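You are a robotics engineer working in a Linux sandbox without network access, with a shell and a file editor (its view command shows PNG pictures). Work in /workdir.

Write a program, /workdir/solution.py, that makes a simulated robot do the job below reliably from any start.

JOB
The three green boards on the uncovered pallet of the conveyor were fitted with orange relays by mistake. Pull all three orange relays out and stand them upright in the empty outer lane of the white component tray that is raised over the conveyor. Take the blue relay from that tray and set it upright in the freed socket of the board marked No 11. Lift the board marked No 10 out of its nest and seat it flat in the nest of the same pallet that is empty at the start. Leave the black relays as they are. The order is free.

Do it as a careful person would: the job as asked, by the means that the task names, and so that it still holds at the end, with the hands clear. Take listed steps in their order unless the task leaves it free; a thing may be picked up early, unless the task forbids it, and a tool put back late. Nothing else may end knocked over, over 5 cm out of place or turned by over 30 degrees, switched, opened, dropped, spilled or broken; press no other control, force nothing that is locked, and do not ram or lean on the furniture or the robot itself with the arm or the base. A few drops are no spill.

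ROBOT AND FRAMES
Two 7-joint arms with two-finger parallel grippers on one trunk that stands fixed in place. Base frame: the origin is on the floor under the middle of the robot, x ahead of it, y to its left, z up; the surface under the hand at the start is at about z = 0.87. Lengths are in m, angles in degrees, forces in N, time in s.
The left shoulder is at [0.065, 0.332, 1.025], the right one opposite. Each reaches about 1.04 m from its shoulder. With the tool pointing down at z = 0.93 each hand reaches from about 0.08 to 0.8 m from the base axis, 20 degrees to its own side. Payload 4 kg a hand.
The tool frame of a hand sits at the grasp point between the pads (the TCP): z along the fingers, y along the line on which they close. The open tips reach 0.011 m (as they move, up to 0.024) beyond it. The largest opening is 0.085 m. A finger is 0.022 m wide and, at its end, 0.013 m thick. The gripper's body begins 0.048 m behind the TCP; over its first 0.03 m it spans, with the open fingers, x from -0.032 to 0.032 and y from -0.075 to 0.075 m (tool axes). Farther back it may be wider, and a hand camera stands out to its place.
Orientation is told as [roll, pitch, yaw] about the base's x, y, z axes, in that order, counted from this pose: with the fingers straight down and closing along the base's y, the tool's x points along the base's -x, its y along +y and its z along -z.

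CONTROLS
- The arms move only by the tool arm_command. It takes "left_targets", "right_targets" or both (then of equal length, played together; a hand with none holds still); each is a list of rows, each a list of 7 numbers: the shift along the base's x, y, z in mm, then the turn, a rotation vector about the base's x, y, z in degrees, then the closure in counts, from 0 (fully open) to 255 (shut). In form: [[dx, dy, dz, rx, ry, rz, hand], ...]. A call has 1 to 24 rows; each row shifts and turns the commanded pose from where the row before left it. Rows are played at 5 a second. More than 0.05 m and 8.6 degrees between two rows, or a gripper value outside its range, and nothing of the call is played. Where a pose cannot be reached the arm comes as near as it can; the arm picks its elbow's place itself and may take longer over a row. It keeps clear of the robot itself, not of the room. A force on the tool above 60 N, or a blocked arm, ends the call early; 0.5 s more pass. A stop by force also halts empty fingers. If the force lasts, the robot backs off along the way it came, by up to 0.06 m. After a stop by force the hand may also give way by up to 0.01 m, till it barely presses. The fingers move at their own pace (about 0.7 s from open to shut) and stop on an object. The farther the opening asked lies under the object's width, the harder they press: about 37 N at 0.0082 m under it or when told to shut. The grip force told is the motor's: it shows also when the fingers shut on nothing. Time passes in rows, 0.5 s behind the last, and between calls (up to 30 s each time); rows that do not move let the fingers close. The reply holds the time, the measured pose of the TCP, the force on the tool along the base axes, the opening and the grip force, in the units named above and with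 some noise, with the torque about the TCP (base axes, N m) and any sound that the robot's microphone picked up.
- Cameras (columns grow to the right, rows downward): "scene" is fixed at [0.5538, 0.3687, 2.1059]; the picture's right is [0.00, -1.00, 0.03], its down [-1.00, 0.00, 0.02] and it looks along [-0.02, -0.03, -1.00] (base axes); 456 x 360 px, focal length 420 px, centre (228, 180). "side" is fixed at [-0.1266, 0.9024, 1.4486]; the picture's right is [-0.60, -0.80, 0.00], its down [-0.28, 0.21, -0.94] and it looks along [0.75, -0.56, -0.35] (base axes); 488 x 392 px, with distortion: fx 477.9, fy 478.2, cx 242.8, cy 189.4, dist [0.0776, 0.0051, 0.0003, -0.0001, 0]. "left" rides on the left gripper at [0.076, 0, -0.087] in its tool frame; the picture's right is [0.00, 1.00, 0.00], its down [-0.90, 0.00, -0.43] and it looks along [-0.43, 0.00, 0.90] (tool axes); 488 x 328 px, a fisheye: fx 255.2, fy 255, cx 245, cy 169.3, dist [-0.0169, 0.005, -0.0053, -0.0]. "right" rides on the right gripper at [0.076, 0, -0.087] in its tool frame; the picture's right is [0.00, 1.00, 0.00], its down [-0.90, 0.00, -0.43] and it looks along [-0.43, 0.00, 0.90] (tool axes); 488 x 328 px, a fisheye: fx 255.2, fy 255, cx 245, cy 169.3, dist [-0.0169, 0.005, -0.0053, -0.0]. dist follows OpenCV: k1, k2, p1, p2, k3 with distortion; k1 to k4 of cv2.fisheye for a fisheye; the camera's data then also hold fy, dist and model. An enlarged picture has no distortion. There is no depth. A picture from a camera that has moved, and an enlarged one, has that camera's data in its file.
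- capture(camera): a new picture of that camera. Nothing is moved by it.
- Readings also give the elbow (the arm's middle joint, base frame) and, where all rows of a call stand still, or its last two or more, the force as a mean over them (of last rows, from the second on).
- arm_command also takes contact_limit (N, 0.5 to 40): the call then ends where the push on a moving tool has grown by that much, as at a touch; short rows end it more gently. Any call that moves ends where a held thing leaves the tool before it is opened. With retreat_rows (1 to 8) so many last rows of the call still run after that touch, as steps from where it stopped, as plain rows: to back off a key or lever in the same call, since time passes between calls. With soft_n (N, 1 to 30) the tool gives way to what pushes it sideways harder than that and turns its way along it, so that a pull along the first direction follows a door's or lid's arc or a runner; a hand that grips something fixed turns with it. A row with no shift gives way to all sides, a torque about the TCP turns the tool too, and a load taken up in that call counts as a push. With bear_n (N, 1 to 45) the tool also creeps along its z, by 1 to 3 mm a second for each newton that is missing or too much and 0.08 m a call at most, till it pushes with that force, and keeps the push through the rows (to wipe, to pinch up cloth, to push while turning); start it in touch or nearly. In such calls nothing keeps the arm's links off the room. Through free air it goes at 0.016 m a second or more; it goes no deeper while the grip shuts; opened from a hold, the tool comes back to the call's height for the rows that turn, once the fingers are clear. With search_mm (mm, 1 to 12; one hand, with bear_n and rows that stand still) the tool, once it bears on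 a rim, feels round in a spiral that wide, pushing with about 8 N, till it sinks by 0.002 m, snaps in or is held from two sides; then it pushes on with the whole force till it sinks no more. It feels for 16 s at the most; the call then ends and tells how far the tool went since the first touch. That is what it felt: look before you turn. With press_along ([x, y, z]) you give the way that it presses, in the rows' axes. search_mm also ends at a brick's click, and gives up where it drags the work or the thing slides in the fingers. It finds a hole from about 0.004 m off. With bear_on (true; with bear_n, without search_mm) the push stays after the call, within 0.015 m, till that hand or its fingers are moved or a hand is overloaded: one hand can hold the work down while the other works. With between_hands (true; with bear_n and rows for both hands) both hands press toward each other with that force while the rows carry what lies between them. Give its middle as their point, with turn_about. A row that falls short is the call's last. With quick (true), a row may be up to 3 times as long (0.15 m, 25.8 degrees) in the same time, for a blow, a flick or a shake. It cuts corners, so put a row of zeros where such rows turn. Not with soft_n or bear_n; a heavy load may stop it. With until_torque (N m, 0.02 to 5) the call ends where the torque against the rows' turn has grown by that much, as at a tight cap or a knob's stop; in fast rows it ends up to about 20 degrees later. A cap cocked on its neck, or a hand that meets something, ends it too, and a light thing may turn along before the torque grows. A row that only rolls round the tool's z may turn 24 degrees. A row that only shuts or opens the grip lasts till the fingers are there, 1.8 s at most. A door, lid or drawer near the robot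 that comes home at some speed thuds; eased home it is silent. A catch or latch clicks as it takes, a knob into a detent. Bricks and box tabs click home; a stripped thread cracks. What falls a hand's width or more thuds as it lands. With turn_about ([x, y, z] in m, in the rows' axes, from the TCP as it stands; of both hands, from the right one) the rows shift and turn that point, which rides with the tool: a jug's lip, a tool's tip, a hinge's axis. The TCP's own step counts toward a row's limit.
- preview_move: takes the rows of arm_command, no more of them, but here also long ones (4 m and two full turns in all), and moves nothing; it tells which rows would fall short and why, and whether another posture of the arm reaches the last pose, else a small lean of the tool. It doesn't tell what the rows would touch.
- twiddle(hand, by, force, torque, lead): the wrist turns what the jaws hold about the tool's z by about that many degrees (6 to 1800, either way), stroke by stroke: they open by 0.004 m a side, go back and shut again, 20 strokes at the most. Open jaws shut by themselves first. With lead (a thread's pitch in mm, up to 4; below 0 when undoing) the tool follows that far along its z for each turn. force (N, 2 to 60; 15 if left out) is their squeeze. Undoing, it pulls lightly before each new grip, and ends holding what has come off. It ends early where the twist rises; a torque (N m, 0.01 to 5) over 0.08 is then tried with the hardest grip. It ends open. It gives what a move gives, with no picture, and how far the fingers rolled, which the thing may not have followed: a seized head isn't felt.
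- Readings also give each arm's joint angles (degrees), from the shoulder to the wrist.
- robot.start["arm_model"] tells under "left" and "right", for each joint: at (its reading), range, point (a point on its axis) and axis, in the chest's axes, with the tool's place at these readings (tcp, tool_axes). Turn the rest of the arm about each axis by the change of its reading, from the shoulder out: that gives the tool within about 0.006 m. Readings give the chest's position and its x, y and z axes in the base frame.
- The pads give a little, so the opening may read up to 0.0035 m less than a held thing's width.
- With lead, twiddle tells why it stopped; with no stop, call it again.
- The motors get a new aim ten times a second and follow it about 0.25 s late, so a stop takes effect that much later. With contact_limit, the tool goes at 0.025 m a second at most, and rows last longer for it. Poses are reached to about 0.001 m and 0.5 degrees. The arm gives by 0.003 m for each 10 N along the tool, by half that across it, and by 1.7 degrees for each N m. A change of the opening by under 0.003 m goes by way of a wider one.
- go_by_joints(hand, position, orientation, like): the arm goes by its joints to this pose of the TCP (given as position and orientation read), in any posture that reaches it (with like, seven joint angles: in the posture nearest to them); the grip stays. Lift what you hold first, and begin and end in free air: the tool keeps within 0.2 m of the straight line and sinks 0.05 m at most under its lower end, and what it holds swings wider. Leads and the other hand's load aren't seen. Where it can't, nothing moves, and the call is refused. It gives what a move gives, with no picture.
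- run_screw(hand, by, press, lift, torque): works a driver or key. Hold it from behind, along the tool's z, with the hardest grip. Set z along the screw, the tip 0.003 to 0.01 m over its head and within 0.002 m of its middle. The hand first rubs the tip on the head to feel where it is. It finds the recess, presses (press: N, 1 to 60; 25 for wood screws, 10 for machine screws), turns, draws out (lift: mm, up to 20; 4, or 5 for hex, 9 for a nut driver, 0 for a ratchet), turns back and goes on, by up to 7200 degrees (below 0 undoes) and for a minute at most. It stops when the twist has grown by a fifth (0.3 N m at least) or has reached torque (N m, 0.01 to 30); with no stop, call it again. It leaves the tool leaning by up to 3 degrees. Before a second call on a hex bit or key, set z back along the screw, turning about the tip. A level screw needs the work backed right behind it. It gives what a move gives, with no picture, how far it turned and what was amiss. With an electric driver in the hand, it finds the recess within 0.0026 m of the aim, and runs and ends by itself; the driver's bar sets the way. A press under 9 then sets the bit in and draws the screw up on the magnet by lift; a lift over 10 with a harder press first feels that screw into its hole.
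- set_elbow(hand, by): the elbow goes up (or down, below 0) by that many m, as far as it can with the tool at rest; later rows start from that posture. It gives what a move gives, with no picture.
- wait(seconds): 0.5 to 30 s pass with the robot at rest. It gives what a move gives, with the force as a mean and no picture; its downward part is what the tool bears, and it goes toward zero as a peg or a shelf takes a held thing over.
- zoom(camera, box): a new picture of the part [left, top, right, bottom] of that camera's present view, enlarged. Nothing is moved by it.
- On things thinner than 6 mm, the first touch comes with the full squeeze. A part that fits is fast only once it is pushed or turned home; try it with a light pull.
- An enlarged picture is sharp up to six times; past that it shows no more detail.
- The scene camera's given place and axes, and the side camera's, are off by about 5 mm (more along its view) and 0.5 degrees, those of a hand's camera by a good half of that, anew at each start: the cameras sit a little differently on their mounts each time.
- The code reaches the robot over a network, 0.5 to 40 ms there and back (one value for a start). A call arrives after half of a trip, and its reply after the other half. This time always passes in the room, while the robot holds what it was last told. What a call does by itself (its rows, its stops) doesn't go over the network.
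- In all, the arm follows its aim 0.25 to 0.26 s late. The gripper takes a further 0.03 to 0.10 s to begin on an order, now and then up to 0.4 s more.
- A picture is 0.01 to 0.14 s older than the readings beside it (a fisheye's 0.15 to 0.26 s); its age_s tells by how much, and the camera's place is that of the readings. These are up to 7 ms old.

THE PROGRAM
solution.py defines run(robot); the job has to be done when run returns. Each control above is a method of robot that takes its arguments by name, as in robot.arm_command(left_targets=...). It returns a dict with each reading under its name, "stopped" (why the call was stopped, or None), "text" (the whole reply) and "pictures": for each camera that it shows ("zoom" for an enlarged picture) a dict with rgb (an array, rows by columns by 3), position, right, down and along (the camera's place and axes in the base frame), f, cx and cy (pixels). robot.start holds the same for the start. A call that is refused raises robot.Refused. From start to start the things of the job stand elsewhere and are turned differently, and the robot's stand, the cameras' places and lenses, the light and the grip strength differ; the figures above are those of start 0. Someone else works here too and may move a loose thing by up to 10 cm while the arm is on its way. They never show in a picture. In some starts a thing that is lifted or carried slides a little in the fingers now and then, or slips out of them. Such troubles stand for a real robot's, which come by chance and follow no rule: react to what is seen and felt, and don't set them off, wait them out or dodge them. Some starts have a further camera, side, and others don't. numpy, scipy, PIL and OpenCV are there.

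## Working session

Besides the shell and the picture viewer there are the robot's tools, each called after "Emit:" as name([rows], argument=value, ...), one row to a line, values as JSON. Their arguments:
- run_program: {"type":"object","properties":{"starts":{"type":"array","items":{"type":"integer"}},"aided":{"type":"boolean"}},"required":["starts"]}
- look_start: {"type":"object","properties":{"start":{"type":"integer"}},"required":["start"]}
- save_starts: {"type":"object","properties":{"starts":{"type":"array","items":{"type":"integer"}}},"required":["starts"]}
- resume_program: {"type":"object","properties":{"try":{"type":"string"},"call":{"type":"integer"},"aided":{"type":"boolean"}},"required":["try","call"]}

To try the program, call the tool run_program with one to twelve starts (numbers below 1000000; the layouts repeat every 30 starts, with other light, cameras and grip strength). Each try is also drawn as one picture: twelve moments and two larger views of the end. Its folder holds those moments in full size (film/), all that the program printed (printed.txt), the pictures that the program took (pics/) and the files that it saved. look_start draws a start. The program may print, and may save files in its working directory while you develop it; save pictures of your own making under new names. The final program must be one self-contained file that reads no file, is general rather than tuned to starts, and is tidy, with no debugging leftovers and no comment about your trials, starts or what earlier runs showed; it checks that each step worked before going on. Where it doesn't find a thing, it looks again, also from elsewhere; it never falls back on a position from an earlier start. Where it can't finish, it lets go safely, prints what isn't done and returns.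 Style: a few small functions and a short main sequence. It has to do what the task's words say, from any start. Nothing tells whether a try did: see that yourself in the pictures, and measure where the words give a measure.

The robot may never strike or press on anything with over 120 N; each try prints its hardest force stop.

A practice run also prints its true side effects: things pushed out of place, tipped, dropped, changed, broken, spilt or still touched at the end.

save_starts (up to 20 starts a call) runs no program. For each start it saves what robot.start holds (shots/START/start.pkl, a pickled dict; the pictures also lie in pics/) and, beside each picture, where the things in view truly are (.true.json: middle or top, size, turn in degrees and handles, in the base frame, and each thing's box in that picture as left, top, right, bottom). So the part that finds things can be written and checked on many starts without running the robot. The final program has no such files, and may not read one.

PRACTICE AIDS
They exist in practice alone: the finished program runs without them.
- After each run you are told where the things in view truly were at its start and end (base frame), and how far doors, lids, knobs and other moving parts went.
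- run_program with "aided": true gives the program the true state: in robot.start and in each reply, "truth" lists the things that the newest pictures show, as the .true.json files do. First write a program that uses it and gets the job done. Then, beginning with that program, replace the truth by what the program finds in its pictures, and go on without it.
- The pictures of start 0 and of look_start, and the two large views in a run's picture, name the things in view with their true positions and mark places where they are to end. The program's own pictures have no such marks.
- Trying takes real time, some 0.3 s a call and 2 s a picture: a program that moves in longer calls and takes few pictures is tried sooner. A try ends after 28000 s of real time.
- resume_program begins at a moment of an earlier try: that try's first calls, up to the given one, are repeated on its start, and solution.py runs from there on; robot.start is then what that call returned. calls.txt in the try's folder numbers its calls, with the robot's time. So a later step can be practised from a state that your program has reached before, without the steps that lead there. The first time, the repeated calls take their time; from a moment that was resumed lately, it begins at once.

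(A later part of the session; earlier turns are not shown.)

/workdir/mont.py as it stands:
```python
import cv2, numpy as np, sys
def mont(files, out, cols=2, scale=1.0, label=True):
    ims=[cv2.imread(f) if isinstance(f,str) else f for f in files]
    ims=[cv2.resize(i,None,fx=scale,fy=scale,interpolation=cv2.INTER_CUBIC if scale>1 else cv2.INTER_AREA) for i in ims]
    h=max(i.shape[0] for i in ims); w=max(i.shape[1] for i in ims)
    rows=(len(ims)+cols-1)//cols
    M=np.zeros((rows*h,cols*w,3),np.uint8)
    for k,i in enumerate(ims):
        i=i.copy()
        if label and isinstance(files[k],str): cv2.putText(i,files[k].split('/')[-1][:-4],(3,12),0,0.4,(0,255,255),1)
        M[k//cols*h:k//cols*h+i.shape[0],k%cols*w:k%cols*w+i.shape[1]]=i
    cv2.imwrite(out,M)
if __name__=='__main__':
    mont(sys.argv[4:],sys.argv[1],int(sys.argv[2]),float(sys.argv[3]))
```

View /workdir/v/m1.png

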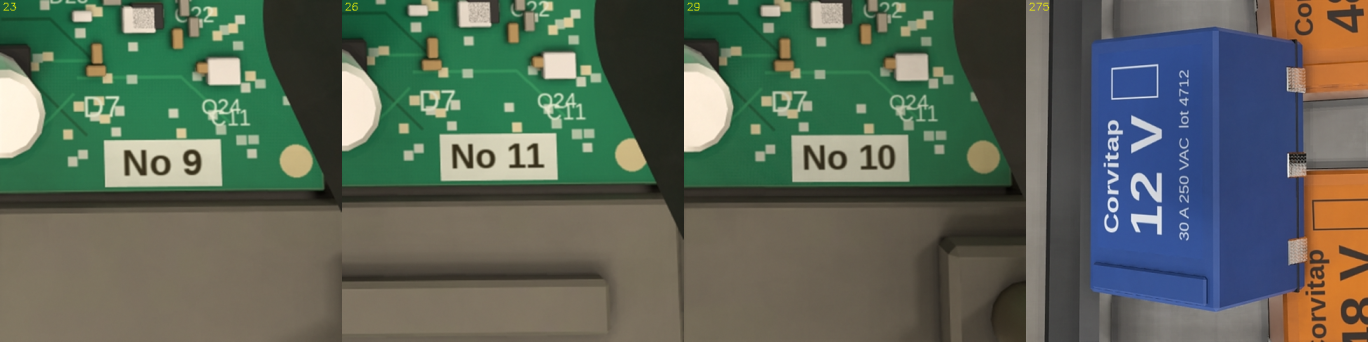

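```bash
cd /workdir && cat -n main.py
```

```text
     1	"""Swap the relays on a conveyor pallet and move one board, with the left arm and its hand camera.
     2	
     3	Poses are 4 x 4 matrices in the base frame (m, degrees). The hand's frame has its origin at the
     4	TCP, z up along the fingers, y along the closing line and x toward the camera.
     5	"""
     6	from collections import Counter
     7	
     8	import cv2
     9	import numpy as np
    10	from scipy.optimize import least_squares
    11	from scipy.spatial.transform import Rotation
    12	
    13	
    14	class Trouble(Exception):
    15	    """A step did not work out."""
    16	
    17	
    18	# ---------------------------------------------------------------- geometry
    19	
    20	def frame(rotation, position):
    21	    T = np.eye(4)
    22	    T[:3, :3], T[:3, 3] = rotation.as_matrix(), position
    23	    return T
    24	
    25	
    26	def pose(x=0.0, y=0.0, z=0.0, yaw=0.0, lean=0.0, roll=0.0):
    27	    """A pose; a positive lean raises its x axis."""
    28	    return frame(Rotation.from_euler("xyz", [roll, -lean, yaw], degrees=True), (x, y, z))
    29	
    30	
    31	def twist(v):
    32	    """The small motion given by a shift in mm and a rotation vector in degrees."""
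    33	    return frame(Rotation.from_rotvec(v[3:], degrees=True), np.asarray(v[:3]) / 1000)
    34	
    35	
    36	def apply(T, points):
    37	    return np.asarray(points) @ T[:3, :3].T + T[:3, 3]
    38	
    39	
    40	def between(a, b):
    41	    """Pose b as seen from pose a."""
    42	    return np.linalg.inv(a) @ b
    43	
    44	
    45	def yaw_of(T):
    46	    return np.degrees(np.arctan2(T[1, 0], T[0, 0]))
    47	
    48	
    49	def tilt_of(T):
    50	    return np.degrees(np.arccos(np.clip(T[2, 2], -1, 1)))
    51	
    52	
    53	def apart(a, b):
    54	    """The level distance between two poses."""
    55	    return np.linalg.norm(a[:2, 3] - b[:2, 3])
    56	
    57	
    58	def raised(T, by):
    59	    return pose(z=by) @ T
    60	
    61	
    62	def flat(T, z):
    63	    return pose(*T[:2, 3], z, yaw_of(T))
    64	
    65	
    66	def solve(misfit, spread):
    67	    """Robust least squares over parameters that are expected within `spread` of zero."""
    68	    spread = np.array(spread, float)
    69	    return least_squares(lambda x: np.r_[misfit(x), 0.3 * x / spread], np.zeros(len(spread)),
    70	                         loss="soft_l1", f_scale=0.5).x
    71	
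    72	
    73	# ---------------------------------------------------------------- the parts and the gripper
    74	
    75	PALLET_HEIGHT, TRAY_HEIGHT = 0.933, 1.064           # planes to search in; both are then measured
    76	RELAY = np.array([0.050, 0.032, 0.030])
    77	CORNERS = np.array([[x, y, z] for x in (-0.025, 0.025) for y in (-0.016, 0.016) for z in (-0.015, 0.0129)])
    78	MARKS = np.array([[x, y, 0] for x in (-0.054, 0.054) for y in (-0.074, 0.074)])
    79	NESTS = np.array([[x, y] for y in (0.0933, -0.0933) for x in (0.0747, -0.0747)])
    80	SOCKET = pose(0.002, 0.052, 0.0152)                 # a seated relay, on the board
    81	LABEL = pose(-0.0545, -0.054)
    82	LANE_PITCH = 0.112
    83	OUTER_LANE = pose(y=-LANE_PITCH / 2)                # on the tray, whose origin is between its white lanes
    84	SLOTS = (0.035, -0.03, -0.095, 0.1)                 # along the lane
    85	TINTS = {"orange": (15, 42, 0.45), "blue": (205, 240, 0.25)}     # range of hue, least saturation
    86	
    87	LEAN = 30
    88	RELAY_GRIP = pose(-0.007, 0, 0.020, lean=LEAN)
    89	BOARD_GRIP = pose(-0.0435, -0.012, 0.0297)          # across the two front capacitors
    90	BOARD_GRIP_WIDTH = 0.0437
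    91	CAMERA = pose(0.0764, 0, 0.0875, yaw=-90) @ pose(roll=180 - 25.5)
    92	READY = pose(0.5, 0.27, 1.19, lean=LEAN)
    93	READY_JOINTS = [0, 10, 0, 90, 0, 60, 0]
    94	
    95	
    96	def board_pattern(x, y):
    97	    return (abs(x) < 0.059) & (abs(y) < 0.079)
    98	
    99	
   100	def pallet_pattern(x, y):
   101	    return board_pattern(abs(x) - NESTS[0, 0], abs(y) - NESTS[0, 1])
   102	
   103	
   104	def tray_pattern(x, y):
   105	    return (abs(x) < 0.155) & (abs(abs(y - 0.002) - LANE_PITCH / 2) < 0.042)
   106	
   107	
   108	# ---------------------------------------------------------------- pictures
   109	
   110	class View:
   111	    """A picture and the pose of its camera (x right, y down, z along the view)."""
   112	
   113	    def __init__(self, picture, camera=None):
   114	        self.lens, self.camera = picture, camera
   115	        if camera is None:
   116	            self.camera = np.eye(4)
   117	            self.camera[:3] = np.column_stack([picture[k] for k in ("right", "down", "along", "position")])
   118	        self.rgb = np.asarray(picture["rgb"], np.float32)
   119	
   120	    def project(self, points, nudge=np.eye(4)):
   121	        x, y, z = np.moveaxis(apply(np.linalg.inv(self.camera @ nudge), points), -1, 0)
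   122	        scale = 1 / np.maximum(z, 1e-3)
   123	        if self.lens.get("model") == "fisheye":
   124	            r = np.hypot(x, y) + 1e-9
   125	            angle = np.arctan2(r, z)
   126	            scale = angle * np.polyval([*self.lens["dist"][::-1], 1], angle ** 2) / r
   127	        f = self.lens["f"]
   128	        return np.stack([f * x * scale + self.lens["cx"], self.lens.get("fy", f) * y * scale + self.lens["cy"]], -1)
   129	
   130	    def sample(self, pixels):
   131	        return cv2.remap(self.rgb, (pixels - 0.5).astype(np.float32), None, cv2.INTER_LINEAR)
   132	
   133	    def plan(self, T, half, step):
   134	        """The picture laid onto T's x-y plane: rows run along x, columns along y."""
   135	        return self.sample(self.project(apply(T, grid(half, step))))
   136	
   137	
   138	def grid(half, step):
   139	    xs, ys = (np.arange(-round(h / step), round(h / step) + 1) * step for h in half)
   140	    return np.stack(np.meshgrid(xs, ys, [0.0], indexing="ij"), -1)[:, :, 0]
   141	
   142	
   143	def relay_mask(rgb, colour):
   144	    hue, saturation, value = cv2.split(cv2.cvtColor(rgb, cv2.COLOR_RGB2HSV))
   145	    low, high, least = TINTS[colour]
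   146	    return (hue > low) & (hue < high) & (saturation > least) & (saturation * value > 20)
   147	
   148	
   149	def greenness(rgb):
   150	    """High on a board, its parts included. A channel difference holds up under glare."""
   151	    green = np.clip((rgb[..., 1] - rgb[..., 0] - 5) / 12, 0, 1)
   152	    return cv2.morphologyEx(np.maximum(green, relay_mask(rgb, "orange")), cv2.MORPH_CLOSE, np.ones((7, 7)))
   153	
   154	
   155	def whiteness(rgb):
   156	    return rgb.min(-1) / 255
   157	
   158	
   159	def peak(score):
   160	    """The best score and its place in pixels from the middle."""
   161	    i, j = np.unravel_index(np.argmax(score), score.shape)
   162	    at = np.array([i, j], float)
   163	    for axis, line in enumerate((score[max(i - 1, 0):i + 2, j], score[i, max(j - 1, 0):j + 2])):
   164	        if len(line) == 3:
   165	            at[axis] += 0.5 * (line[2] - line[0]) / (2 * line[1] - line[0] - line[2] + 1e-9)
   166	    return float(score[i, j]), at - (np.array(score.shape) - 1) / 2
   167	
   168	
   169	def best_match(image, template):
   170	    """Score and place of the best correlation. A faint chequer keeps blank parts from scoring."""
   171	    chequer = 0.03 * (np.indices(image.shape).sum(0) % 2)
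   172	    return peak(cv2.matchTemplate(np.float32(image + chequer), np.float32(template), cv2.TM_CCOEFF_NORMED))
   173	
   174	
   175	def find_pattern(view, measure, pattern, half, around, reach, yaws):
   176	    """The best match of a flat pattern near a pose, as (score, pose)."""
   177	    step = 0.002
   178	    template = pattern(*np.moveaxis(grid(half, step)[..., :2], -1, 0))
   179	    matches = []
   180	    for yaw in yaws:
   181	        turned = around @ pose(yaw=yaw)
   182	        seen = measure(view.plan(turned, np.add(half, reach), step))
   183	        score, at = best_match(seen, template)
   184	        matches.append((score, turned @ pose(*at * step)))
   185	    return max(matches, key=lambda match: match[0])
   186	
   187	
   188	def find_blobs(view, colour, around, half, step=0.001):
   189	    """Relay-sized patches of a colour in the plane of `around`, as (pose, length, width), nearest first."""
   190	    seen = relay_mask(view.plan(around, half, step), colour).astype(np.uint8)
   191	    blobs = []
   192	    for contour in cv2.findContours(seen, cv2.RETR_EXTERNAL, cv2.CHAIN_APPROX_SIMPLE)[0]:
   193	        if 0.0005 < cv2.contourArea(contour) * step ** 2 < 0.006:
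   194	            centre, size, angle = cv2.minAreaRect(contour[..., ::-1].copy())
   195	            yaw = (angle + (90 if size[0] > size[1] else 0)) % 180 - 90
   196	            at = (np.array(centre) - (np.array(seen.shape) - 1) / 2) * step
   197	            blobs.append((around @ pose(*at, yaw=yaw), max(size) * step, min(size) * step))
   198	    return sorted(blobs, key=lambda blob: apart(blob[0], around))
   199	
   200	
   201	def find_marks(view, board, reach):
   202	    """The board's round corner marks, as (view, place on the board, pixel)."""
   203	    step = 0.00025
   204	    disc = np.clip((0.003 - np.linalg.norm(grid((0.004, 0.004), step), axis=-1)) / 0.001, 0, 1)
   205	    found = []
   206	    for mark in MARKS:
   207	        patch = view.plan(board @ pose(*mark), (reach + 0.004,) * 2, step)
   208	        score, at = best_match(patch[..., 0] / 255, disc)
   209	        if score > 0.62:
   210	            found.append((view, mark, view.project(apply(board, mark + [*at * step, 0]))))
   211	    return found
   212	
   213	
   214	def mark_errors(marks, board, nudge=np.eye(4)):
   215	    return np.ravel([(view.project(apply(board, mark), nudge) - pixel) * 400 / view.lens["f"]
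   216	                     for view, mark, pixel in marks])
   217	
   218	
   219	def fit_board(view, board, reach):
   220	    """The board's pose from its corner marks, or None."""
   221	    for reach in (reach, 0.003):
   222	        marks = find_marks(view, board, reach)
   223	        if len(marks) < 3:
   224	            return None
   225	        board = board @ twist(solve(lambda x: mark_errors(marks, board @ twist(x)), [20, 20, 10, 3, 3, 10]))
   226	    return board if len(marks) == 4 and abs(mark_errors(marks, board)).max() < 2 else None
   227	
   228	
   229	def read_label(view, board):
   230	    """10 or 11 for a board with that number, else None."""
   231	    grey = view.plan(board @ LABEL, (0.0028, 0.0082), 0.0001).mean(-1)[::-1, ::-1]
   232	    ink = grey < np.percentile(grey, [3, 90]).mean()
   233	    columns = np.flatnonzero(ink.sum(0) > 3)
   234	    if len(columns) < 2:
   235	        return None
   236	    digits = ink[:, columns[np.argmax(np.diff(columns)) + 1]:columns[-1] + 1]
   237	    rows = np.flatnonzero(digits.sum(1) > 1)
   238	    if len(rows) < 2 or digits.shape[1] < 1.05 * len(rows):
   239	        return None
   240	    middle = digits[rows[len(rows) // 2] - 2:rows[len(rows) // 2] + 3].mean(0) > 0.5
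   241	    return {2: 11, 3: 10}.get(np.count_nonzero(np.diff(np.r_[0, middle]) > 0))
   242	
   243	
   244	def find_outline(view, colour, relay, reach):
   245	    """Points on a relay's silhouette, the outward normals there and the pixels where its colour ends."""
   246	    corners = view.project(apply(relay, CORNERS))
   247	    hull = cv2.convexHull(corners.astype(np.float32), returnPoints=False).ravel()
   248	    points, normals = [], []
   249	    for a, b in zip(hull, np.roll(hull, -1)):
   250	        side = corners[b] - corners[a]
   251	        for share in np.linspace(0.06, 0.94, int(np.linalg.norm(side) / 8)):
   252	            points.append(CORNERS[a] + share * (CORNERS[b] - CORNERS[a]))
   253	            normals.append([side[1], -side[0]] / np.linalg.norm(side))
   254	    points, normals = np.array(points), np.array(normals)
   255	    pixels = view.project(apply(relay, points))
   256	    offsets = np.arange(-reach, reach + 1.0)
   257	    rgb = view.sample(pixels[:, None] + offsets[:, None] * normals[:, None])
   258	    tint = rgb[..., 0 if colour == "orange" else 2] - rgb[..., 1]
   259	    fall = -cv2.Sobel(cv2.GaussianBlur(tint, (7, 1), 1.5), -1, 1, 0, ksize=1)
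   260	    strength, at = zip(*(peak(line[None]) for line in fall))
   261	    clear = np.array(strength) > 0.3 * np.percentile(strength, 75)
   262	    return points[clear], normals[clear], (pixels + np.array(at)[:, 1:] * normals)[clear]
   263	
   264	
   265	def fit_relay(view, colour, relay, spread, hand=None):
   266	    """The relay's pose from its outline, or None. The pads of a hand that holds it hide part of the outline."""
   267	    for reach in (40, 15, 8):
   268	        points, normals, pixels = find_outline(view, colour, relay, reach)
   269	        if hand is not None:
   270	            free = abs(apply(between(hand, relay), points)[:, 0]) > 0.014
   271	            points, normals, pixels = points[free], normals[free], pixels[free]
   272	
   273	        def misfit(x):
   274	            return np.sum((view.project(apply(relay @ twist(x), points)) - pixels) * normals, 1)
   275	        relay = relay @ twist(solve(misfit, spread))
   276	    return relay if len(points) > 30 and np.mean(abs(misfit(np.zeros(6))) < 1.5) > 0.7 else None
   277	
   278	
   279	# ---------------------------------------------------------------- the arm
   280	
   281	class Hand:
   282	    """The left hand: its motion, its fingers and its camera."""
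   283	
   284	    def __init__(self, robot):
   285	        self.robot, self.closure, self.mount = robot, 0, CAMERA
   286	        self.lens = robot.start["pictures"]["left"]
   287	        self.note(robot.start)
   288	        self.aim = self.pose
   289	
   290	    def note(self, reply):
   291	        turn = Rotation.from_euler("xyz", reply["left_orientation"], degrees=True)
   292	        self.pose = frame(turn, reply["left_position"]) @ pose(yaw=180)
   293	        self.width = reply["left_gripper_width"]
   294	
   295	    def go_ready(self):
   296	        self.note(self.robot.go_by_joints(hand="left", position=READY[:3, 3].tolist(),
   297	                                          orientation=[0, LEAN, 180], like=READY_JOINTS))
   298	        self.aim = self.pose
   299	
   300	    def rows(self, goals, step):
   301	        rows, last = [], self.aim
   302	        for goal in goals:
   303	            shift = goal[:3, 3] - last[:3, 3]
   304	            turn = Rotation.from_matrix(goal[:3, :3] @ last[:3, :3].T).as_rotvec(degrees=True)
   305	            count = int(max(np.linalg.norm(shift) / step, np.linalg.norm(turn) / 7)) + 1
   306	            rows += [[*(shift * 1000 / count).tolist(), *(turn / count).tolist(), self.closure]] * count
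   307	            last = goal
   308	        return rows
   309	
   310	    def move(self, *goals, step=0.03, **touch):
   311	        """Pass through the poses. True if a touch that was asked for ended the move."""
< truncated lines 313-363 >
...robot):
   363	        self.robot, self.hand = robot, Hand(robot)
   364	        self.pallet = self.tray = self.nest = None
   365	        self.boards = {}
   366	        self.relays = {"orange": [], "blue": []}        # where each was last seen
   367	        self.settled = []                               # relays that were found right from close by
   368	
   369	    # getting about
   370	
   371	    def by_tray(self, T):
   372	        return T[1, 3] > self.tray[1, 3] - 0.27
   373	
   374	    def travel(self, goal, clearance=0.085):
   375	        """Up, across and down to a pose, clear of the pallet's parts and the tray's handle."""
   376	        def over(T):
   377	            least = self.tray[2, 3] + 0.1 if self.by_tray(T) else self.pallet[2, 3] + clearance
   378	            return raised(T, max(0, least - T[2, 3]))
   379	        here = self.hand.aim
   380	        way = [over(here), over(goal), goal]
   381	        if self.by_tray(here) != self.by_tray(goal):
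   382	            way.insert(1, pose(max(0.57, (here[0, 3] + goal[0, 3]) / 2), self.tray[1, 3] - 0.27,
   383	                               self.tray[2, 3] + 0.1, lean=LEAN))
   384	        self.hand.move(*way)
   385	
   386	    def hover(self, T, height, yaw=0, lean=LEAN):
   387	        """Bring the camera to that height over a place, with the fingers out of its way."""
   388	        turned = pose(yaw=yaw, lean=lean)
   389	        self.travel(pose(*T[:3, 3] + [0, 0, height] - apply(turned, self.hand.mount[:3, 3])) @ turned)
   390	        self.hand.open(0.085)
   391	
   392	    # finding things
   393	
   394	    def survey(self):
   395	        """Find the pallet and the tray from above, then measure them with the hand camera."""
   396	        scene = View(self.robot.capture(camera="scene")["pictures"]["scene"])
   397	        score, self.pallet = find_pattern(scene, greenness, pallet_pattern, (0.15, 0.19), pose(0.6, 0.2, PALLET_HEIGHT),
   398	                                          (0.25, 0.5), (-6, 0, 6))
   399	        if score < 0.35:
   400	            raise Trouble("the pallet is not in view")
   401	        self.tray = self.find_tray(scene, flat(self.pallet @ pose(y=0.3), TRAY_HEIGHT), (0.12, 0.6))
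   402	        self.hand.go_ready()
   403	        self.measure_pallet()
   404	        self.hover(self.tray @ pose(-0.02), 0.25)
   405	        self.tray = self.find_tray(self.hand.look(), self.tray, (0.05, 0.05))
   406	
   407	    def find_tray(self, view, around, reach):
   408	        score, tray = find_pattern(view, whiteness, tray_pattern, (0.19, 0.125), around, reach, range(-6, 7, 2))
   409	        if score < 0.35:
   410	            raise Trouble("the tray is not in view")
   411	        return tray
   412	
   413	    def find_board(self, view, around, reach, yaws=range(-12, 13, 3)):
   414	        score, board = find_pattern(view, greenness, board_pattern, (0.072, 0.092), around, reach, yaws)
   415	        return board if score > 0.6 else None
   416	
   417	    def measure_pallet(self):
   418	        """Find the boards, fit the camera's mount to their marks, read their labels and place the empty nest."""
   419	        boards, views = [], []
   420	        for side in (1, -1):
   421	            self.hover(self.pallet @ pose(y=side * 0.093), 0.27, lean=22)
   422	            views.append(self.hand.look())
   423	            boards += [self.find_board(views[-1], self.pallet @ pose(x, side * 0.093), (0.05, 0.05))
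   424	                       for x in (-0.075, 0.075)]
   425	        boards = [board for board in boards if board is not None]
   426	        if len(boards) != 3:
   427	            raise Trouble(f"{len(boards)} boards are in view instead of three")
   428	        for yaw, lean, back in ((60, 15, 0), (0, 0, -0.1), (-60, 15, 0), (0, 35, 0.02)):
   429	            self.hover(self.pallet @ pose(-back), 0.25, yaw, lean)
   430	            views.append(self.hand.look())
   431	        for reach in (0.009, 0.003):
   432	            boards = self.calibrate(views, boards, reach)
   433	        for board in boards:
   434	            self.hover(board, 0.2)
   435	            self.boards[read_label(self.hand.look(apply(board @ LABEL, MARKS / 8)), board)] = board
   436	        if not {10, 11} <= set(self.boards):
   437	            raise Trouble("the labels No 10 and No 11 could not be read")
   438	        corner, *others = sorted(boards, key=lambda a: sum(apart(a, b) for b in boards))
   439	        self.nest = others[0] @ pose(*apply(np.linalg.inv(corner), others[1][:3, 3]))
   440	        self.pallet = flat(pose(*(others[0][:3, 3] + others[1][:3, 3]) / 2, yaw_of(corner)), corner[2, 3])
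   441	
   442	    def calibrate(self, views, boards, reach):
   443	        """Fit the camera's mount and the boards' poses together."""
   444	        marks = [sum((find_marks(view, board, reach) for view in views), []) for board in boards]
   445	        if min(map(len, marks)) < 8:
   446	            raise Trouble("too few corner marks are in view")
   447	
   448	        def moved(x):
   449	            return [board @ twist([dx, dy, x[6], 0, 0, turn]) for board, (dx, dy, turn) in zip(boards, x[7:].reshape(3, 3))]
   450	        x = solve(lambda x: np.concatenate([mark_errors(m, b, twist(x[:6])) for m, b in zip(marks, moved(x))]),
   451	                  [5] * 3 + [1] * 3 + [10] * 10)
   452	        self.hand.mount = self.hand.mount @ twist(x[:6])
   453	        for view in views:
   454	            view.camera = view.camera @ twist(x[:6])
   455	        return moved(x)
   456	
   457	    def locate_board(self, number):
   458	        """Measure a board from close by, wherever it lies now."""
   459	        for x, y, height in ((0, 0, 0.22), (0.03, 0.02, 0.24), (-0.03, -0.02, 0.24), (0.06, 0, 0.27)):
   460	            around = flat(self.boards[number], self.pallet[2, 3])
   461	            self.hover(around @ pose(x, y), height, lean=20)
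   462	            rough = self.find_board(self.hand.look(), around, (0.09, 0.06), range(-24, 25, 3))
   463	            if rough is not None:
   464	                self.boards[number] = rough
   465	                board = fit_board(self.hand.look(apply(rough, MARKS)), rough, 0.008)
   466	                if board is not None:
   467	                    self.boards[number] = board
   468	                    return board
   469	        raise Trouble(f"board No {number} is not in view")
   470	
   471	    def count_relays(self):
   472	        """Look along both rows of nests and both white lanes for the coloured relays."""
   473	        self.relays = {colour: [] for colour in self.relays}
   474	        places = [self.tray @ pose(y=y * LANE_PITCH / 2) for y in (1, -1)] + [self.pallet @ pose(y=y) for y in (0.12, -0.07)]
   475	        for place in places if self.by_tray(self.hand.aim) else places[::-1]:
   476	            self.hover(place @ pose(-0.02), 0.25)
   477	            view = self.hand.look()
   478	            for colour, known in self.relays.items():
   479	                for spot, *_ in find_blobs(view, colour, raised(place, RELAY[2]), (0.2, 0.11)):
   480	                    if abs(spot[1, 3] - place[1, 3]) < 0.09 and all(apart(spot, other) > 0.028 for other in known):
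   481	                        known.append(raised(spot, -RELAY[2] / 2))
   482	
   483	    def locate_relay(self, colour, spot):
   484	        """Measure the relay that is nearest to a spot from straight above."""
   485	        for _ in range(4):
   486	            top = flat(spot, spot[2, 3] + RELAY[2] / 2)
   487	            self.hover(top, 0.17)
   488	            blobs = find_blobs(self.hand.look(), colour, top, (0.14, 0.12))
   489	            if not blobs:
   490	                break
   491	            spot = raised(blobs[0][0], -RELAY[2] / 2)
   492	            if apart(spot, top) < 0.008:
   493	                relay = fit_relay(self.hand.look(apply(spot, CORNERS)), colour, spot, [9, 9, 9, 0.3, 0.3, 9])
   494	                if relay is not None:
   495	                    return relay
   496	        raise Trouble(f"the {colour} relay is not where it was")
   497	
   498	    # handling things
   499	
   500	    def take(self, grip, opening, width):
   501	        """Close the fingers on a thing."""
   502	        hand = self.hand
   503	        self.travel(raised(grip, 0.05))
   504	        hand.open(opening)
   505	        hand.align(raised(grip, 0.035), within=0.0007)
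   506	        if hand.move(grip, step=0.005, contact_limit=5):
   507	            raise Trouble("the fingers touched something on the way down")
   508	        hand.open(0)
   509	        if abs(hand.width - width) > 0.004:
   510	            hand.open(opening)
   511	            raise Trouble("the grip missed")
   512	
   513	    def carry(self, thing, goal, fit, opening, clearance):
   514	        """Bring the held thing from its pose to the goal and let go. If it won't seat, put it back."""
   515	        hand, source = self.hand, self.hand.aim
   516	        held = between(hand.pose, thing)
   517	        try:
   518	            hand.move(raised(source, 0.024), step=0.008)
   519	            self.travel(raised(goal, 0.025) @ np.linalg.inv(held), clearance)
   520	            self.seat(held, goal, fit)
   521	        except Trouble:
   522	            if hand.width > 0.01:
   523	                self.travel(raised(source, 0.03), clearance)
   524	                hand.move(raised(source, -0.003), step=0.003, contact_limit=4)
   525	            raise
   526	        finally:
   527	            hand.open(opening)
   528	            hand.move(raised(hand.aim, 0.05), step=0.015)
   529	
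   530	    def seat(self, held, goal, fit):
   531	        """Lower the held thing till it touches; `fit` refines its pose, as it may slide in the fingers."""
   532	        hand = self.hand
   533	
   534	        def measured():
   535	            thing = fit(hand.pose @ held)
   536	            if hand.width < 0.01:
   537	                raise Trouble("it slipped out of the fingers")
   538	            return held if thing is None else between(hand.pose, thing)
   539	        for _ in range(5):
   540	            held = measured()
   541	            hand.align(raised(goal, 0.01) @ np.linalg.inv(held), held[:3, 3], within=0.0004)
   542	            touched = hand.move(raised(hand.aim, -0.015), step=0.0015, contact_limit=4)
   543	            held = measured()
   544	            if touched and (hand.pose @ held)[2, 3] - goal[2, 3] < 0.0022:
   545	                return
   546	            hand.move(raised(hand.aim, 0.01), step=0.005)
   547	        raise Trouble("it does not seat")
   548	
   549	    # the steps of the job
   550	
   551	    def relay_goal(self, colour):
   552	        if colour == "blue":
   553	            socket = flat(self.locate_board(11), self.pallet[2, 3]) @ SOCKET
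   554	            if any(apart(socket, other) < 0.04 for other in self.relays["orange"]):
   555	                raise Trouble("the socket of No 11 is not free")
   556	            return socket
   557	        for x in SLOTS:
   558	            slot = self.tray @ OUTER_LANE @ pose(x, 0, RELAY[2] / 2)
   559	            if all(apart(slot, other) > 0.058 for other in sum(self.relays.values(), [])):
   560	                return slot
   561	        raise Trouble("there is no room in the lane")
   562	
   563	    def is_home(self, colour, relay):
   564	        if colour == "blue":
   565	            off = between(flat(self.boards[11], self.pallet[2, 3]) @ SOCKET, relay)
   566	            return np.all(abs(off[:3, 3]) < 0.0028) and abs(off[1, 0]) < 0.06
   567	        off = between(self.tray @ OUTER_LANE, relay)
   568	        return np.all(abs(off[:3, 3] - [0, 0, RELAY[2] / 2]) < [0.12, 0.012, 0.004]) and abs(off[1, 0]) < 0.3
   569	
   570	    def move_relay(self, colour, index):
   571	        def fit(guess):
   572	            view = self.hand.look(apply(guess, CORNERS * 1.15))
   573	            return fit_relay(view, colour, guess, [9, 3, 9, 0.3, 9, 1], self.hand.pose)
   574	        goal = self.relay_goal(colour)
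   575	        relay = self.locate_relay(colour, self.relays[colour][index])
   576	        if not self.is_home(colour, relay):
   577	            self.take(relay @ RELAY_GRIP, 0.047, RELAY[1])
   578	            self.carry(relay, goal, fit, 0.047, 0.085)
   579	            relay = self.relays[colour][index] = self.locate_relay(colour, goal)
   580	            if not self.is_home(colour, relay):
   581	                raise Trouble(f"the {colour} relay does not stand right")
   582	        self.settled.append(relay)
   583	
   584	    def board_is_home(self):
   585	        off = between(self.nest, self.locate_board(10))
   586	        return np.all(abs(off[:3, 3]) < [0.003, 0.003, 0.0015]) and tilt_of(off) < 1.2
   587	
   588	    def move_board(self):
   589	        board = self.locate_board(10)
   590	        if any(min(apart(other, board), apart(other, self.nest)) < 0.08 for other in sum(self.relays.values(), [])):
   591	            raise Trouble("a relay is in the way of board No 10")
   592	        self.take(board @ BOARD_GRIP, 0.0585, BOARD_GRIP_WIDTH)
   593	        try:
   594	            self.carry(board, self.nest, lambda guess: fit_board(self.hand.look(), guess, 0.008), 0.0585, 0.05)
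   595	        finally:
   596	            self.boards[10] = self.hand.pose @ np.linalg.inv(BOARD_GRIP)
   597	
   598	    def open_jobs(self):
   599	        """Look the cell over and list what is left, as (words, action or None)."""
   600	        self.count_relays()
   601	        jobs = []
   602	        for colour, number in (("orange", 3), ("blue", 1)):
   603	            for index, spot in enumerate(self.relays[colour]):
   604	                if not any(apart(spot, relay) < 0.008 for relay in self.settled):
   605	                    jobs.append((f"place the {colour} relay at {spot[:2, 3].round(2)}",
   606	                                 lambda c=colour, i=index: self.move_relay(c, i)))
   607	            jobs += [(f"find a missing {colour} relay", None)] * (number - len(self.relays[colour]))
   608	        if not self.board_is_home():
   609	            jobs.append(("seat board No 10 in the empty nest", self.move_board))
   610	        return jobs
   611	
   612	
   613	def run(robot):
   614	    cell, failures = Cell(robot), Counter()
   615	    cell.survey()
   616	    for _ in range(8):
   617	        jobs = cell.open_jobs()
   618	        doable = [job for job in jobs if job[1] and failures[job[0]] < 3]
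   619	        if not doable:
   620	            break
   621	        try:
   622	            for words, action in doable:
   623	                action()
   624	        except Trouble as trouble:
   625	            print(f"Could not {words}: {trouble}")
   626	            failures[words] += 1
   627	    cell.travel(READY)
   628	    for words, _ in jobs:
   629	        print("Not done:", words)
```

```bash
cd /workdir && cat devtail.py && cat dv.py && ls && ls runs
```

```text
# ================= practice-only logging
import pickle as _pk, traceback as _tb, time as _time
_log = open('log.txt', 'w'); _views = []; _state = {'truth': None, 'n': 0}
def _p(*a): print(*a, file=_log, flush=True)
def _f(T):
    if isinstance(T, np.ndarray) and T.shape == (4, 4):
        e = Rotation.from_matrix(T[:3, :3]).as_euler('xyz', degrees=True)
        return '<%.1f %.1f %.1f | r%.1f l%.1f y%.1f>' % (*T[:3, 3] * 1000, e[0], -e[1], e[2])
    if isinstance(T, (list, tuple)): return '[' + ', '.join(map(_f, T)) + ']'
    if isinstance(T, dict): return '{' + ', '.join(f'{k}: {_f(v)}' for k, v in T.items()) + '}'
    if isinstance(T, (float, np.floating)): return '%.3f' % T
    if isinstance(T, View): return 'view%s' % getattr(T, 'n', '?')
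    if callable(T) or isinstance(T, (Cell, Hand)): return ''
    return str(T)
def _wrap(owner, name, args=True):
    fn = globals().get(name) if owner is None else getattr(owner, name, None)
    if fn is None: return
    def w(*a, **k):
        try: r = fn(*a, **k)
        except Trouble as e:
            _p('  !', name, 'raised', str(e)[:90]); raise
        _p('  *', name, _f([x for x in a if args or isinstance(x, (View, str))]), '->', _f(r)); return r
    if owner is None: globals()[name] = w
    else: setattr(owner, name, w)
for _n in ('find_pattern', 'fit_board', 'fit_relay', 'read_label', 'find_blobs', 'print_share'): _wrap(None, _n, False)
for _n in ('calibrate', 'held_relay', 'held_board', 'open_jobs'): _wrap(Cell, _n, False)
for _n in ('locate_relay', 'take', 'seat', 'is_home', 'board_is_home', 'stand_up'): _wrap(Cell, _n)
_look = Hand.look
def _look2(self, *a, **k):
    v = _look(self, *a, **k); v.n = _state['n']
    _views.append(dict(n=v.n, hand=self.pose, mount=self.mount, lens={k: x for k, x in v.lens.items() if k != 'rgb'})); return v
Hand.look = _look2
class _Spy:
    def __init__(s, r): s.r = r; s.start = r.start; s.Refused = r.Refused
    def __getattr__(s, name):
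        def call(**k):
            try: r = getattr(s.r, name)(**k)
            except Exception as e:
                _p('REFUSED', name, e); raise
            _state['n'] += 1
            if 'left_position' in r:
                odd = r.get('stopped') or ''
                extra = [x for x in r['text'].split('\n') if 'reach' in x or 'sound' in x or 'hear' in x or 'thud' in x]
                if odd or extra or name != 'arm_command' or len(k['left_targets']) > 1:
                    _p(_state['n'], name[:3], r['time'], r['left_position'], r['left_orientation'], 'F', r['left_ft_force'], 'w', r['left_gripper_width'], 'q', [round(q) for q in r['left_joint angles']], odd[:100], *extra)
            if r.get('truth'):
                t = [(x['name'][:5], *[round(c * 1000) for c in x['centre']], round(x['yaw']), x['tilt']) for x in r['truth'] if x['name'] in ('relay', 'circuit board')]
                if _state['truth'] is None: _state['truth'] = []; _state['blue'] = max(x[2] for x in t if x[3] > 1000)
                t = [x for x in t if x[2] < (_state['blue'] + 45 if x[0] == 'relay' else 420)]
                new = [x for x in t if x not in _state['truth']]; _state['truth'] = _state['truth'][-25:] + new
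                if new: _p('      truth', _state['n'], new)
            return r
        return call
_run = run
def run(robot):
    try: _run(_Spy(robot))
    except Exception: _p(_tb.format_exc()); print(_tb.format_exc()[-600:])
    _pk.dump(_views, open('views.pkl', 'wb'))
from main import *
import pickle, glob, os
from mont import mont
def views(run):
    V=pickle.load(open(f'runs/{run}/views.pkl','rb'))
    files=[f for f in sorted(glob.glob(f'runs/{run}/pics/*.png'),key=lambda f:int(os.path.basename(f).split('_')[0])) if not os.path.basename(f).startswith('000') and f.endswith(('_left.png','_zoom.png'))]
    out={}
    if len(files)!=len(V): print('pics',len(files),'views',len(V))
    for d,f in zip(V,files):
        v=View(dict(d['lens'],rgb=cv2.imread(f)[...,::-1]),d['hand']@d['mount']); v.hand=d['hand']; v.file=f; v.n=d['n']; out[d['n']]=v
    return out
def img(v):
    im=np.ascontiguousarray(v.rgb[...,::-1]).astype(np.uint8); cv2.putText(im,str(v.n),(3,14),0,0.5,(0,255,255),1); return im
def box(im,v,T,c=(255,0,255)):
    for p in v.project(apply(T,CORNERS)): cv2.circle(im,tuple(np.round(p-0.5).astype(int).tolist()),2,c,-1)
    return im
if __name__=='__main__':
    import sys
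    V=views(sys.argv[1]); mont([img(V[int(n)]) for n in sys.argv[4:]],'v/m1.png',int(sys.argv[2]),float(sys.argv[3]))
core.py
devlib.py
devtail.py
dv.py
explore008.py
geo.py
kin.py
main.py
mont.py
mount0.npy
mount10.npy
mount9.npy
pics
runs
shots
solution.py
start0
t1.py
t_cal.py
t_cal2.py
t_cal3.py
t_col.py
t_scene.py
t_tray.py
v
003_start0
004_start0
005_start0
006_start1
006_start2
006_start3
006_start4
006_start5
006_start6
007_start1
007_start2
007_start3
007_start4
007_start5
007_start6
007_start7
007_start8
008_start0
008_start10
008_start9
009_start0
010_start0
011_start0
012_start0
012_start1
012_start2
012_start3
012_start4
012_start5
```

```bash
cd /workdir && sed -n 308,365p main.py && cat devlib.py && cat kin.py
```

```text
        return rows

    def move(self, *goals, step=0.03, **touch):
        """Pass through the poses. True if a touch that was asked for ended the move."""
        rows = self.rows(goals, step)
        for first in range(0, len(rows), 24):
            reply = self.robot.arm_command(left_targets=rows[first:first + 24], **touch)
            self.note(reply)
            if reply["stopped"]:
                self.aim = self.pose
                if touch and "was asked" in reply["stopped"]:
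                    return True
                raise Trouble(reply["stopped"])
        self.aim = goals[-1]
        if np.linalg.norm(self.pose[:3, 3] - self.aim[:3, 3]) > 0.008:
            self.aim = self.pose
            raise Trouble("a pose is out of reach")
        return False

    def align(self, goal, point=(0, 0, 0), within=0.0005):
        """Go to a pose and trim it till a point that rides with the hand is in its place."""
        self.move(goal, step=0.015)
        for _ in range(8):
            miss = apply(goal, point) - apply(self.pose, point)
            if abs(miss[:2]).max() < within and abs(miss[2]) < 0.0015:
                return
            self.move(pose(*0.6 * miss) @ goal)
            self.aim = goal

    def open(self, width):
        closure = int(np.interp(width, [0, 0.047, 0.0585, 0.085], [255, 115, 80, 0]))
        if closure != self.closure:
            self.closure = closure
            self.move(self.aim)

    def look(self, points=None):
        """A picture taken at rest; with points, enlarged on the part that holds them."""
        self.move(self.aim)
        camera = self.pose @ self.mount
        if points is None:
            return View(self.robot.capture(camera="left")["pictures"]["left"], camera)
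        pixels = View(self.lens, camera).project(points)
        size = self.lens["rgb"].shape[1::-1]
        half = min(np.ptp(pixels, axis=0).max() / 2 + 14, size[1] / 2)
        middle = np.clip((pixels.min(0) + pixels.max(0)) / 2, half, np.subtract(size, half))
        box = np.r_[middle - half, middle + half].round().astype(int).tolist()
        return View(self.robot.zoom(camera="left", box=box)["pictures"]["zoom"], camera)


# ---------------------------------------------------------------- the work

class Cell:
    """What is known of the cell, and the steps of the job."""

    def __init__(self, robot):
        self.robot, self.hand = robot, Hand(robot)
        self.pallet = self.tray = self.nest = None
        self.boards = {}
_log = open('log.txt', 'w')
import builtins
def print(*a): builtins.print(*a, file=_log, flush=True)
import numpy as np, pickle
from scipy.spatial.transform import Rotation as Rot
def ori(yaw=0, lean=30):
    return Rot.from_euler('xyz', [0, lean, 180 + yaw], degrees=True)
class Arm:
    def __init__(s, robot):
        s.r = robot; s.last = robot.start; s.g = 0; s.out = []
    @property
    def p(s): return np.array(s.last['left_position'])
    @property
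    def R(s): return Rot.from_euler('xyz', s.last['left_orientation'], degrees=True)
    def say(s, tag=''):
        l = s.last
        extra = [x for x in l['text'].split('\n') if not x.startswith(('left_', 'right_', 'chest', 'time', 'left joints allow'))]
        print(tag, l['time'], l['left_position'], l['left_orientation'], 'F', l['left_ft_force'], 'M', l['left_moment'], 'w', l['left_gripper_width'], l['left_grasp_force'], l['stopped'], extra)
    def rows(s, rows, tag='', **kw):
        s.last = s.r.arm_command(left_targets=[list(map(float, r)) for r in rows], **kw); s.say(tag); return s.last
    def move(s, p=None, R=None, g=None, step=0.04, tag='', **kw):
        p = s.p if p is None else np.array(p, float); R = s.R if R is None else R
        if g is not None: s.g = g
        d = p - s.p; rv = (R * s.R.inv()).as_rotvec(degrees=True)
        n = max(1, int(np.ceil(max(np.linalg.norm(d) / step, np.linalg.norm(rv) / 8))))
        rows = [[*(d / n * 1000), *(rv / n), s.g]] * n
        for i in range(0, n, 24):
            s.rows(rows[i:i+24], tag, **kw)
        return s.last
    def shift(s, d, n=1, tag='', **kw):
        return s.rows([[*(np.array(d) / n * 1000), 0, 0, 0, s.g]] * n, tag, **kw)
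    def grip(s, g):
        s.g = g; return s.rows([[0,0,0,0,0,0,g]], 'grip')
    def cap(s, c='left'):
        r = s.r.capture(camera=c); s.out.append((dict(s.last), r)); return r
    def zoom(s, c, b):
        r = s.r.zoom(camera=c, box=b); s.out.append((dict(s.last), r)); return r
    def truth(s):
        r = s.cap('scene')
        for t in r.get('truth', []):
            if t['name'] in ('relay', 'circuit board'): print('    ', t['name'], t['centre'], t['yaw'], t['tilt'])
    def save(s): pickle.dump(s.out, open('out.pkl', 'wb'))
import numpy as np, pickle
from scipy.spatial.transform import Rotation as Rot
from scipy.optimize import least_squares
st=pickle.load(open('shots/0/start.pkl','rb'))
M=st['arm_model']['left']; CH=np.array(st['chest position'])
AT=np.array(M['at']); RG=np.array(M['range']); PT=np.array(M['point']); AX=np.array(M['axis']); AX/=np.linalg.norm(AX,axis=1)[:,None]
R0=np.diag([-1.,1,-1])
def fk(q, all=False):
    R=np.eye(3); t=np.zeros(3); pts=[]
    for i in range(7):
        pts.append(R@PT[i]+t+CH)
        Ri=Rot.from_rotvec(AX[i]*np.radians(q[i]-AT[i])).as_matrix()
        t=t+R@(PT[i]-Ri@PT[i]); R=R@Ri
    p=R@np.array(M['tcp'])+t+CH
    if all: return p,R,pts
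    return p,R   # R: turn from down pose
def ik(p,R,q0,margin=3):
    def f(q):
        a,B=fk(q); return np.r_[(a-p)*1000,np.degrees(Rot.from_matrix(B@R.T).as_rotvec())*5,(q-q0)*0.002]
    lo,hi=RG[:,0]+margin,RG[:,1]-margin
    r=least_squares(f,np.clip(q0,lo+.01,hi-.01),bounds=(lo,hi))
    return r.x,np.linalg.norm(r.fun[:6])
def ori(yaw,lean,side=0):
    return (Rot.from_euler('x',side,degrees=True)*Rot.from_euler('y',-lean,degrees=True)*Rot.from_euler('z',yaw,degrees=True)).as_matrix()
if __name__=='__main__':
    print(fk([21.6, 20.6, 16.4, 86.5, -6.1, 73.8, 175.6]))
    print(ori(180,25)@R0)
    for p in [(0.551,0.796,1.10),(0.551,0.796,1.17),(0.551,0.796,1.20),(0.65,0.796,1.17),(0.72,0.796,1.10),(0.72,0.796,1.17),(0.55,0.684,1.2),(0.68,0.684,1.1),(0.68,0.684,1.17),(0.68,0.684,1.2),(0.674,0.3,0.96),(0.474,0.113,0.96),(0.72,0.05,0.96),(0.63,0.05,0.96),(0.63,0.05,1.0),(0.55,0.3,1.2)]:
        print(p)
        for lean in (0,15,20,25,30,35):
            q,e=ik(np.array(p),ori(180,lean),np.array([-20,40,0,50,0,80,20.]))
            print('   ',lean,np.round(q),round(e,1))
```

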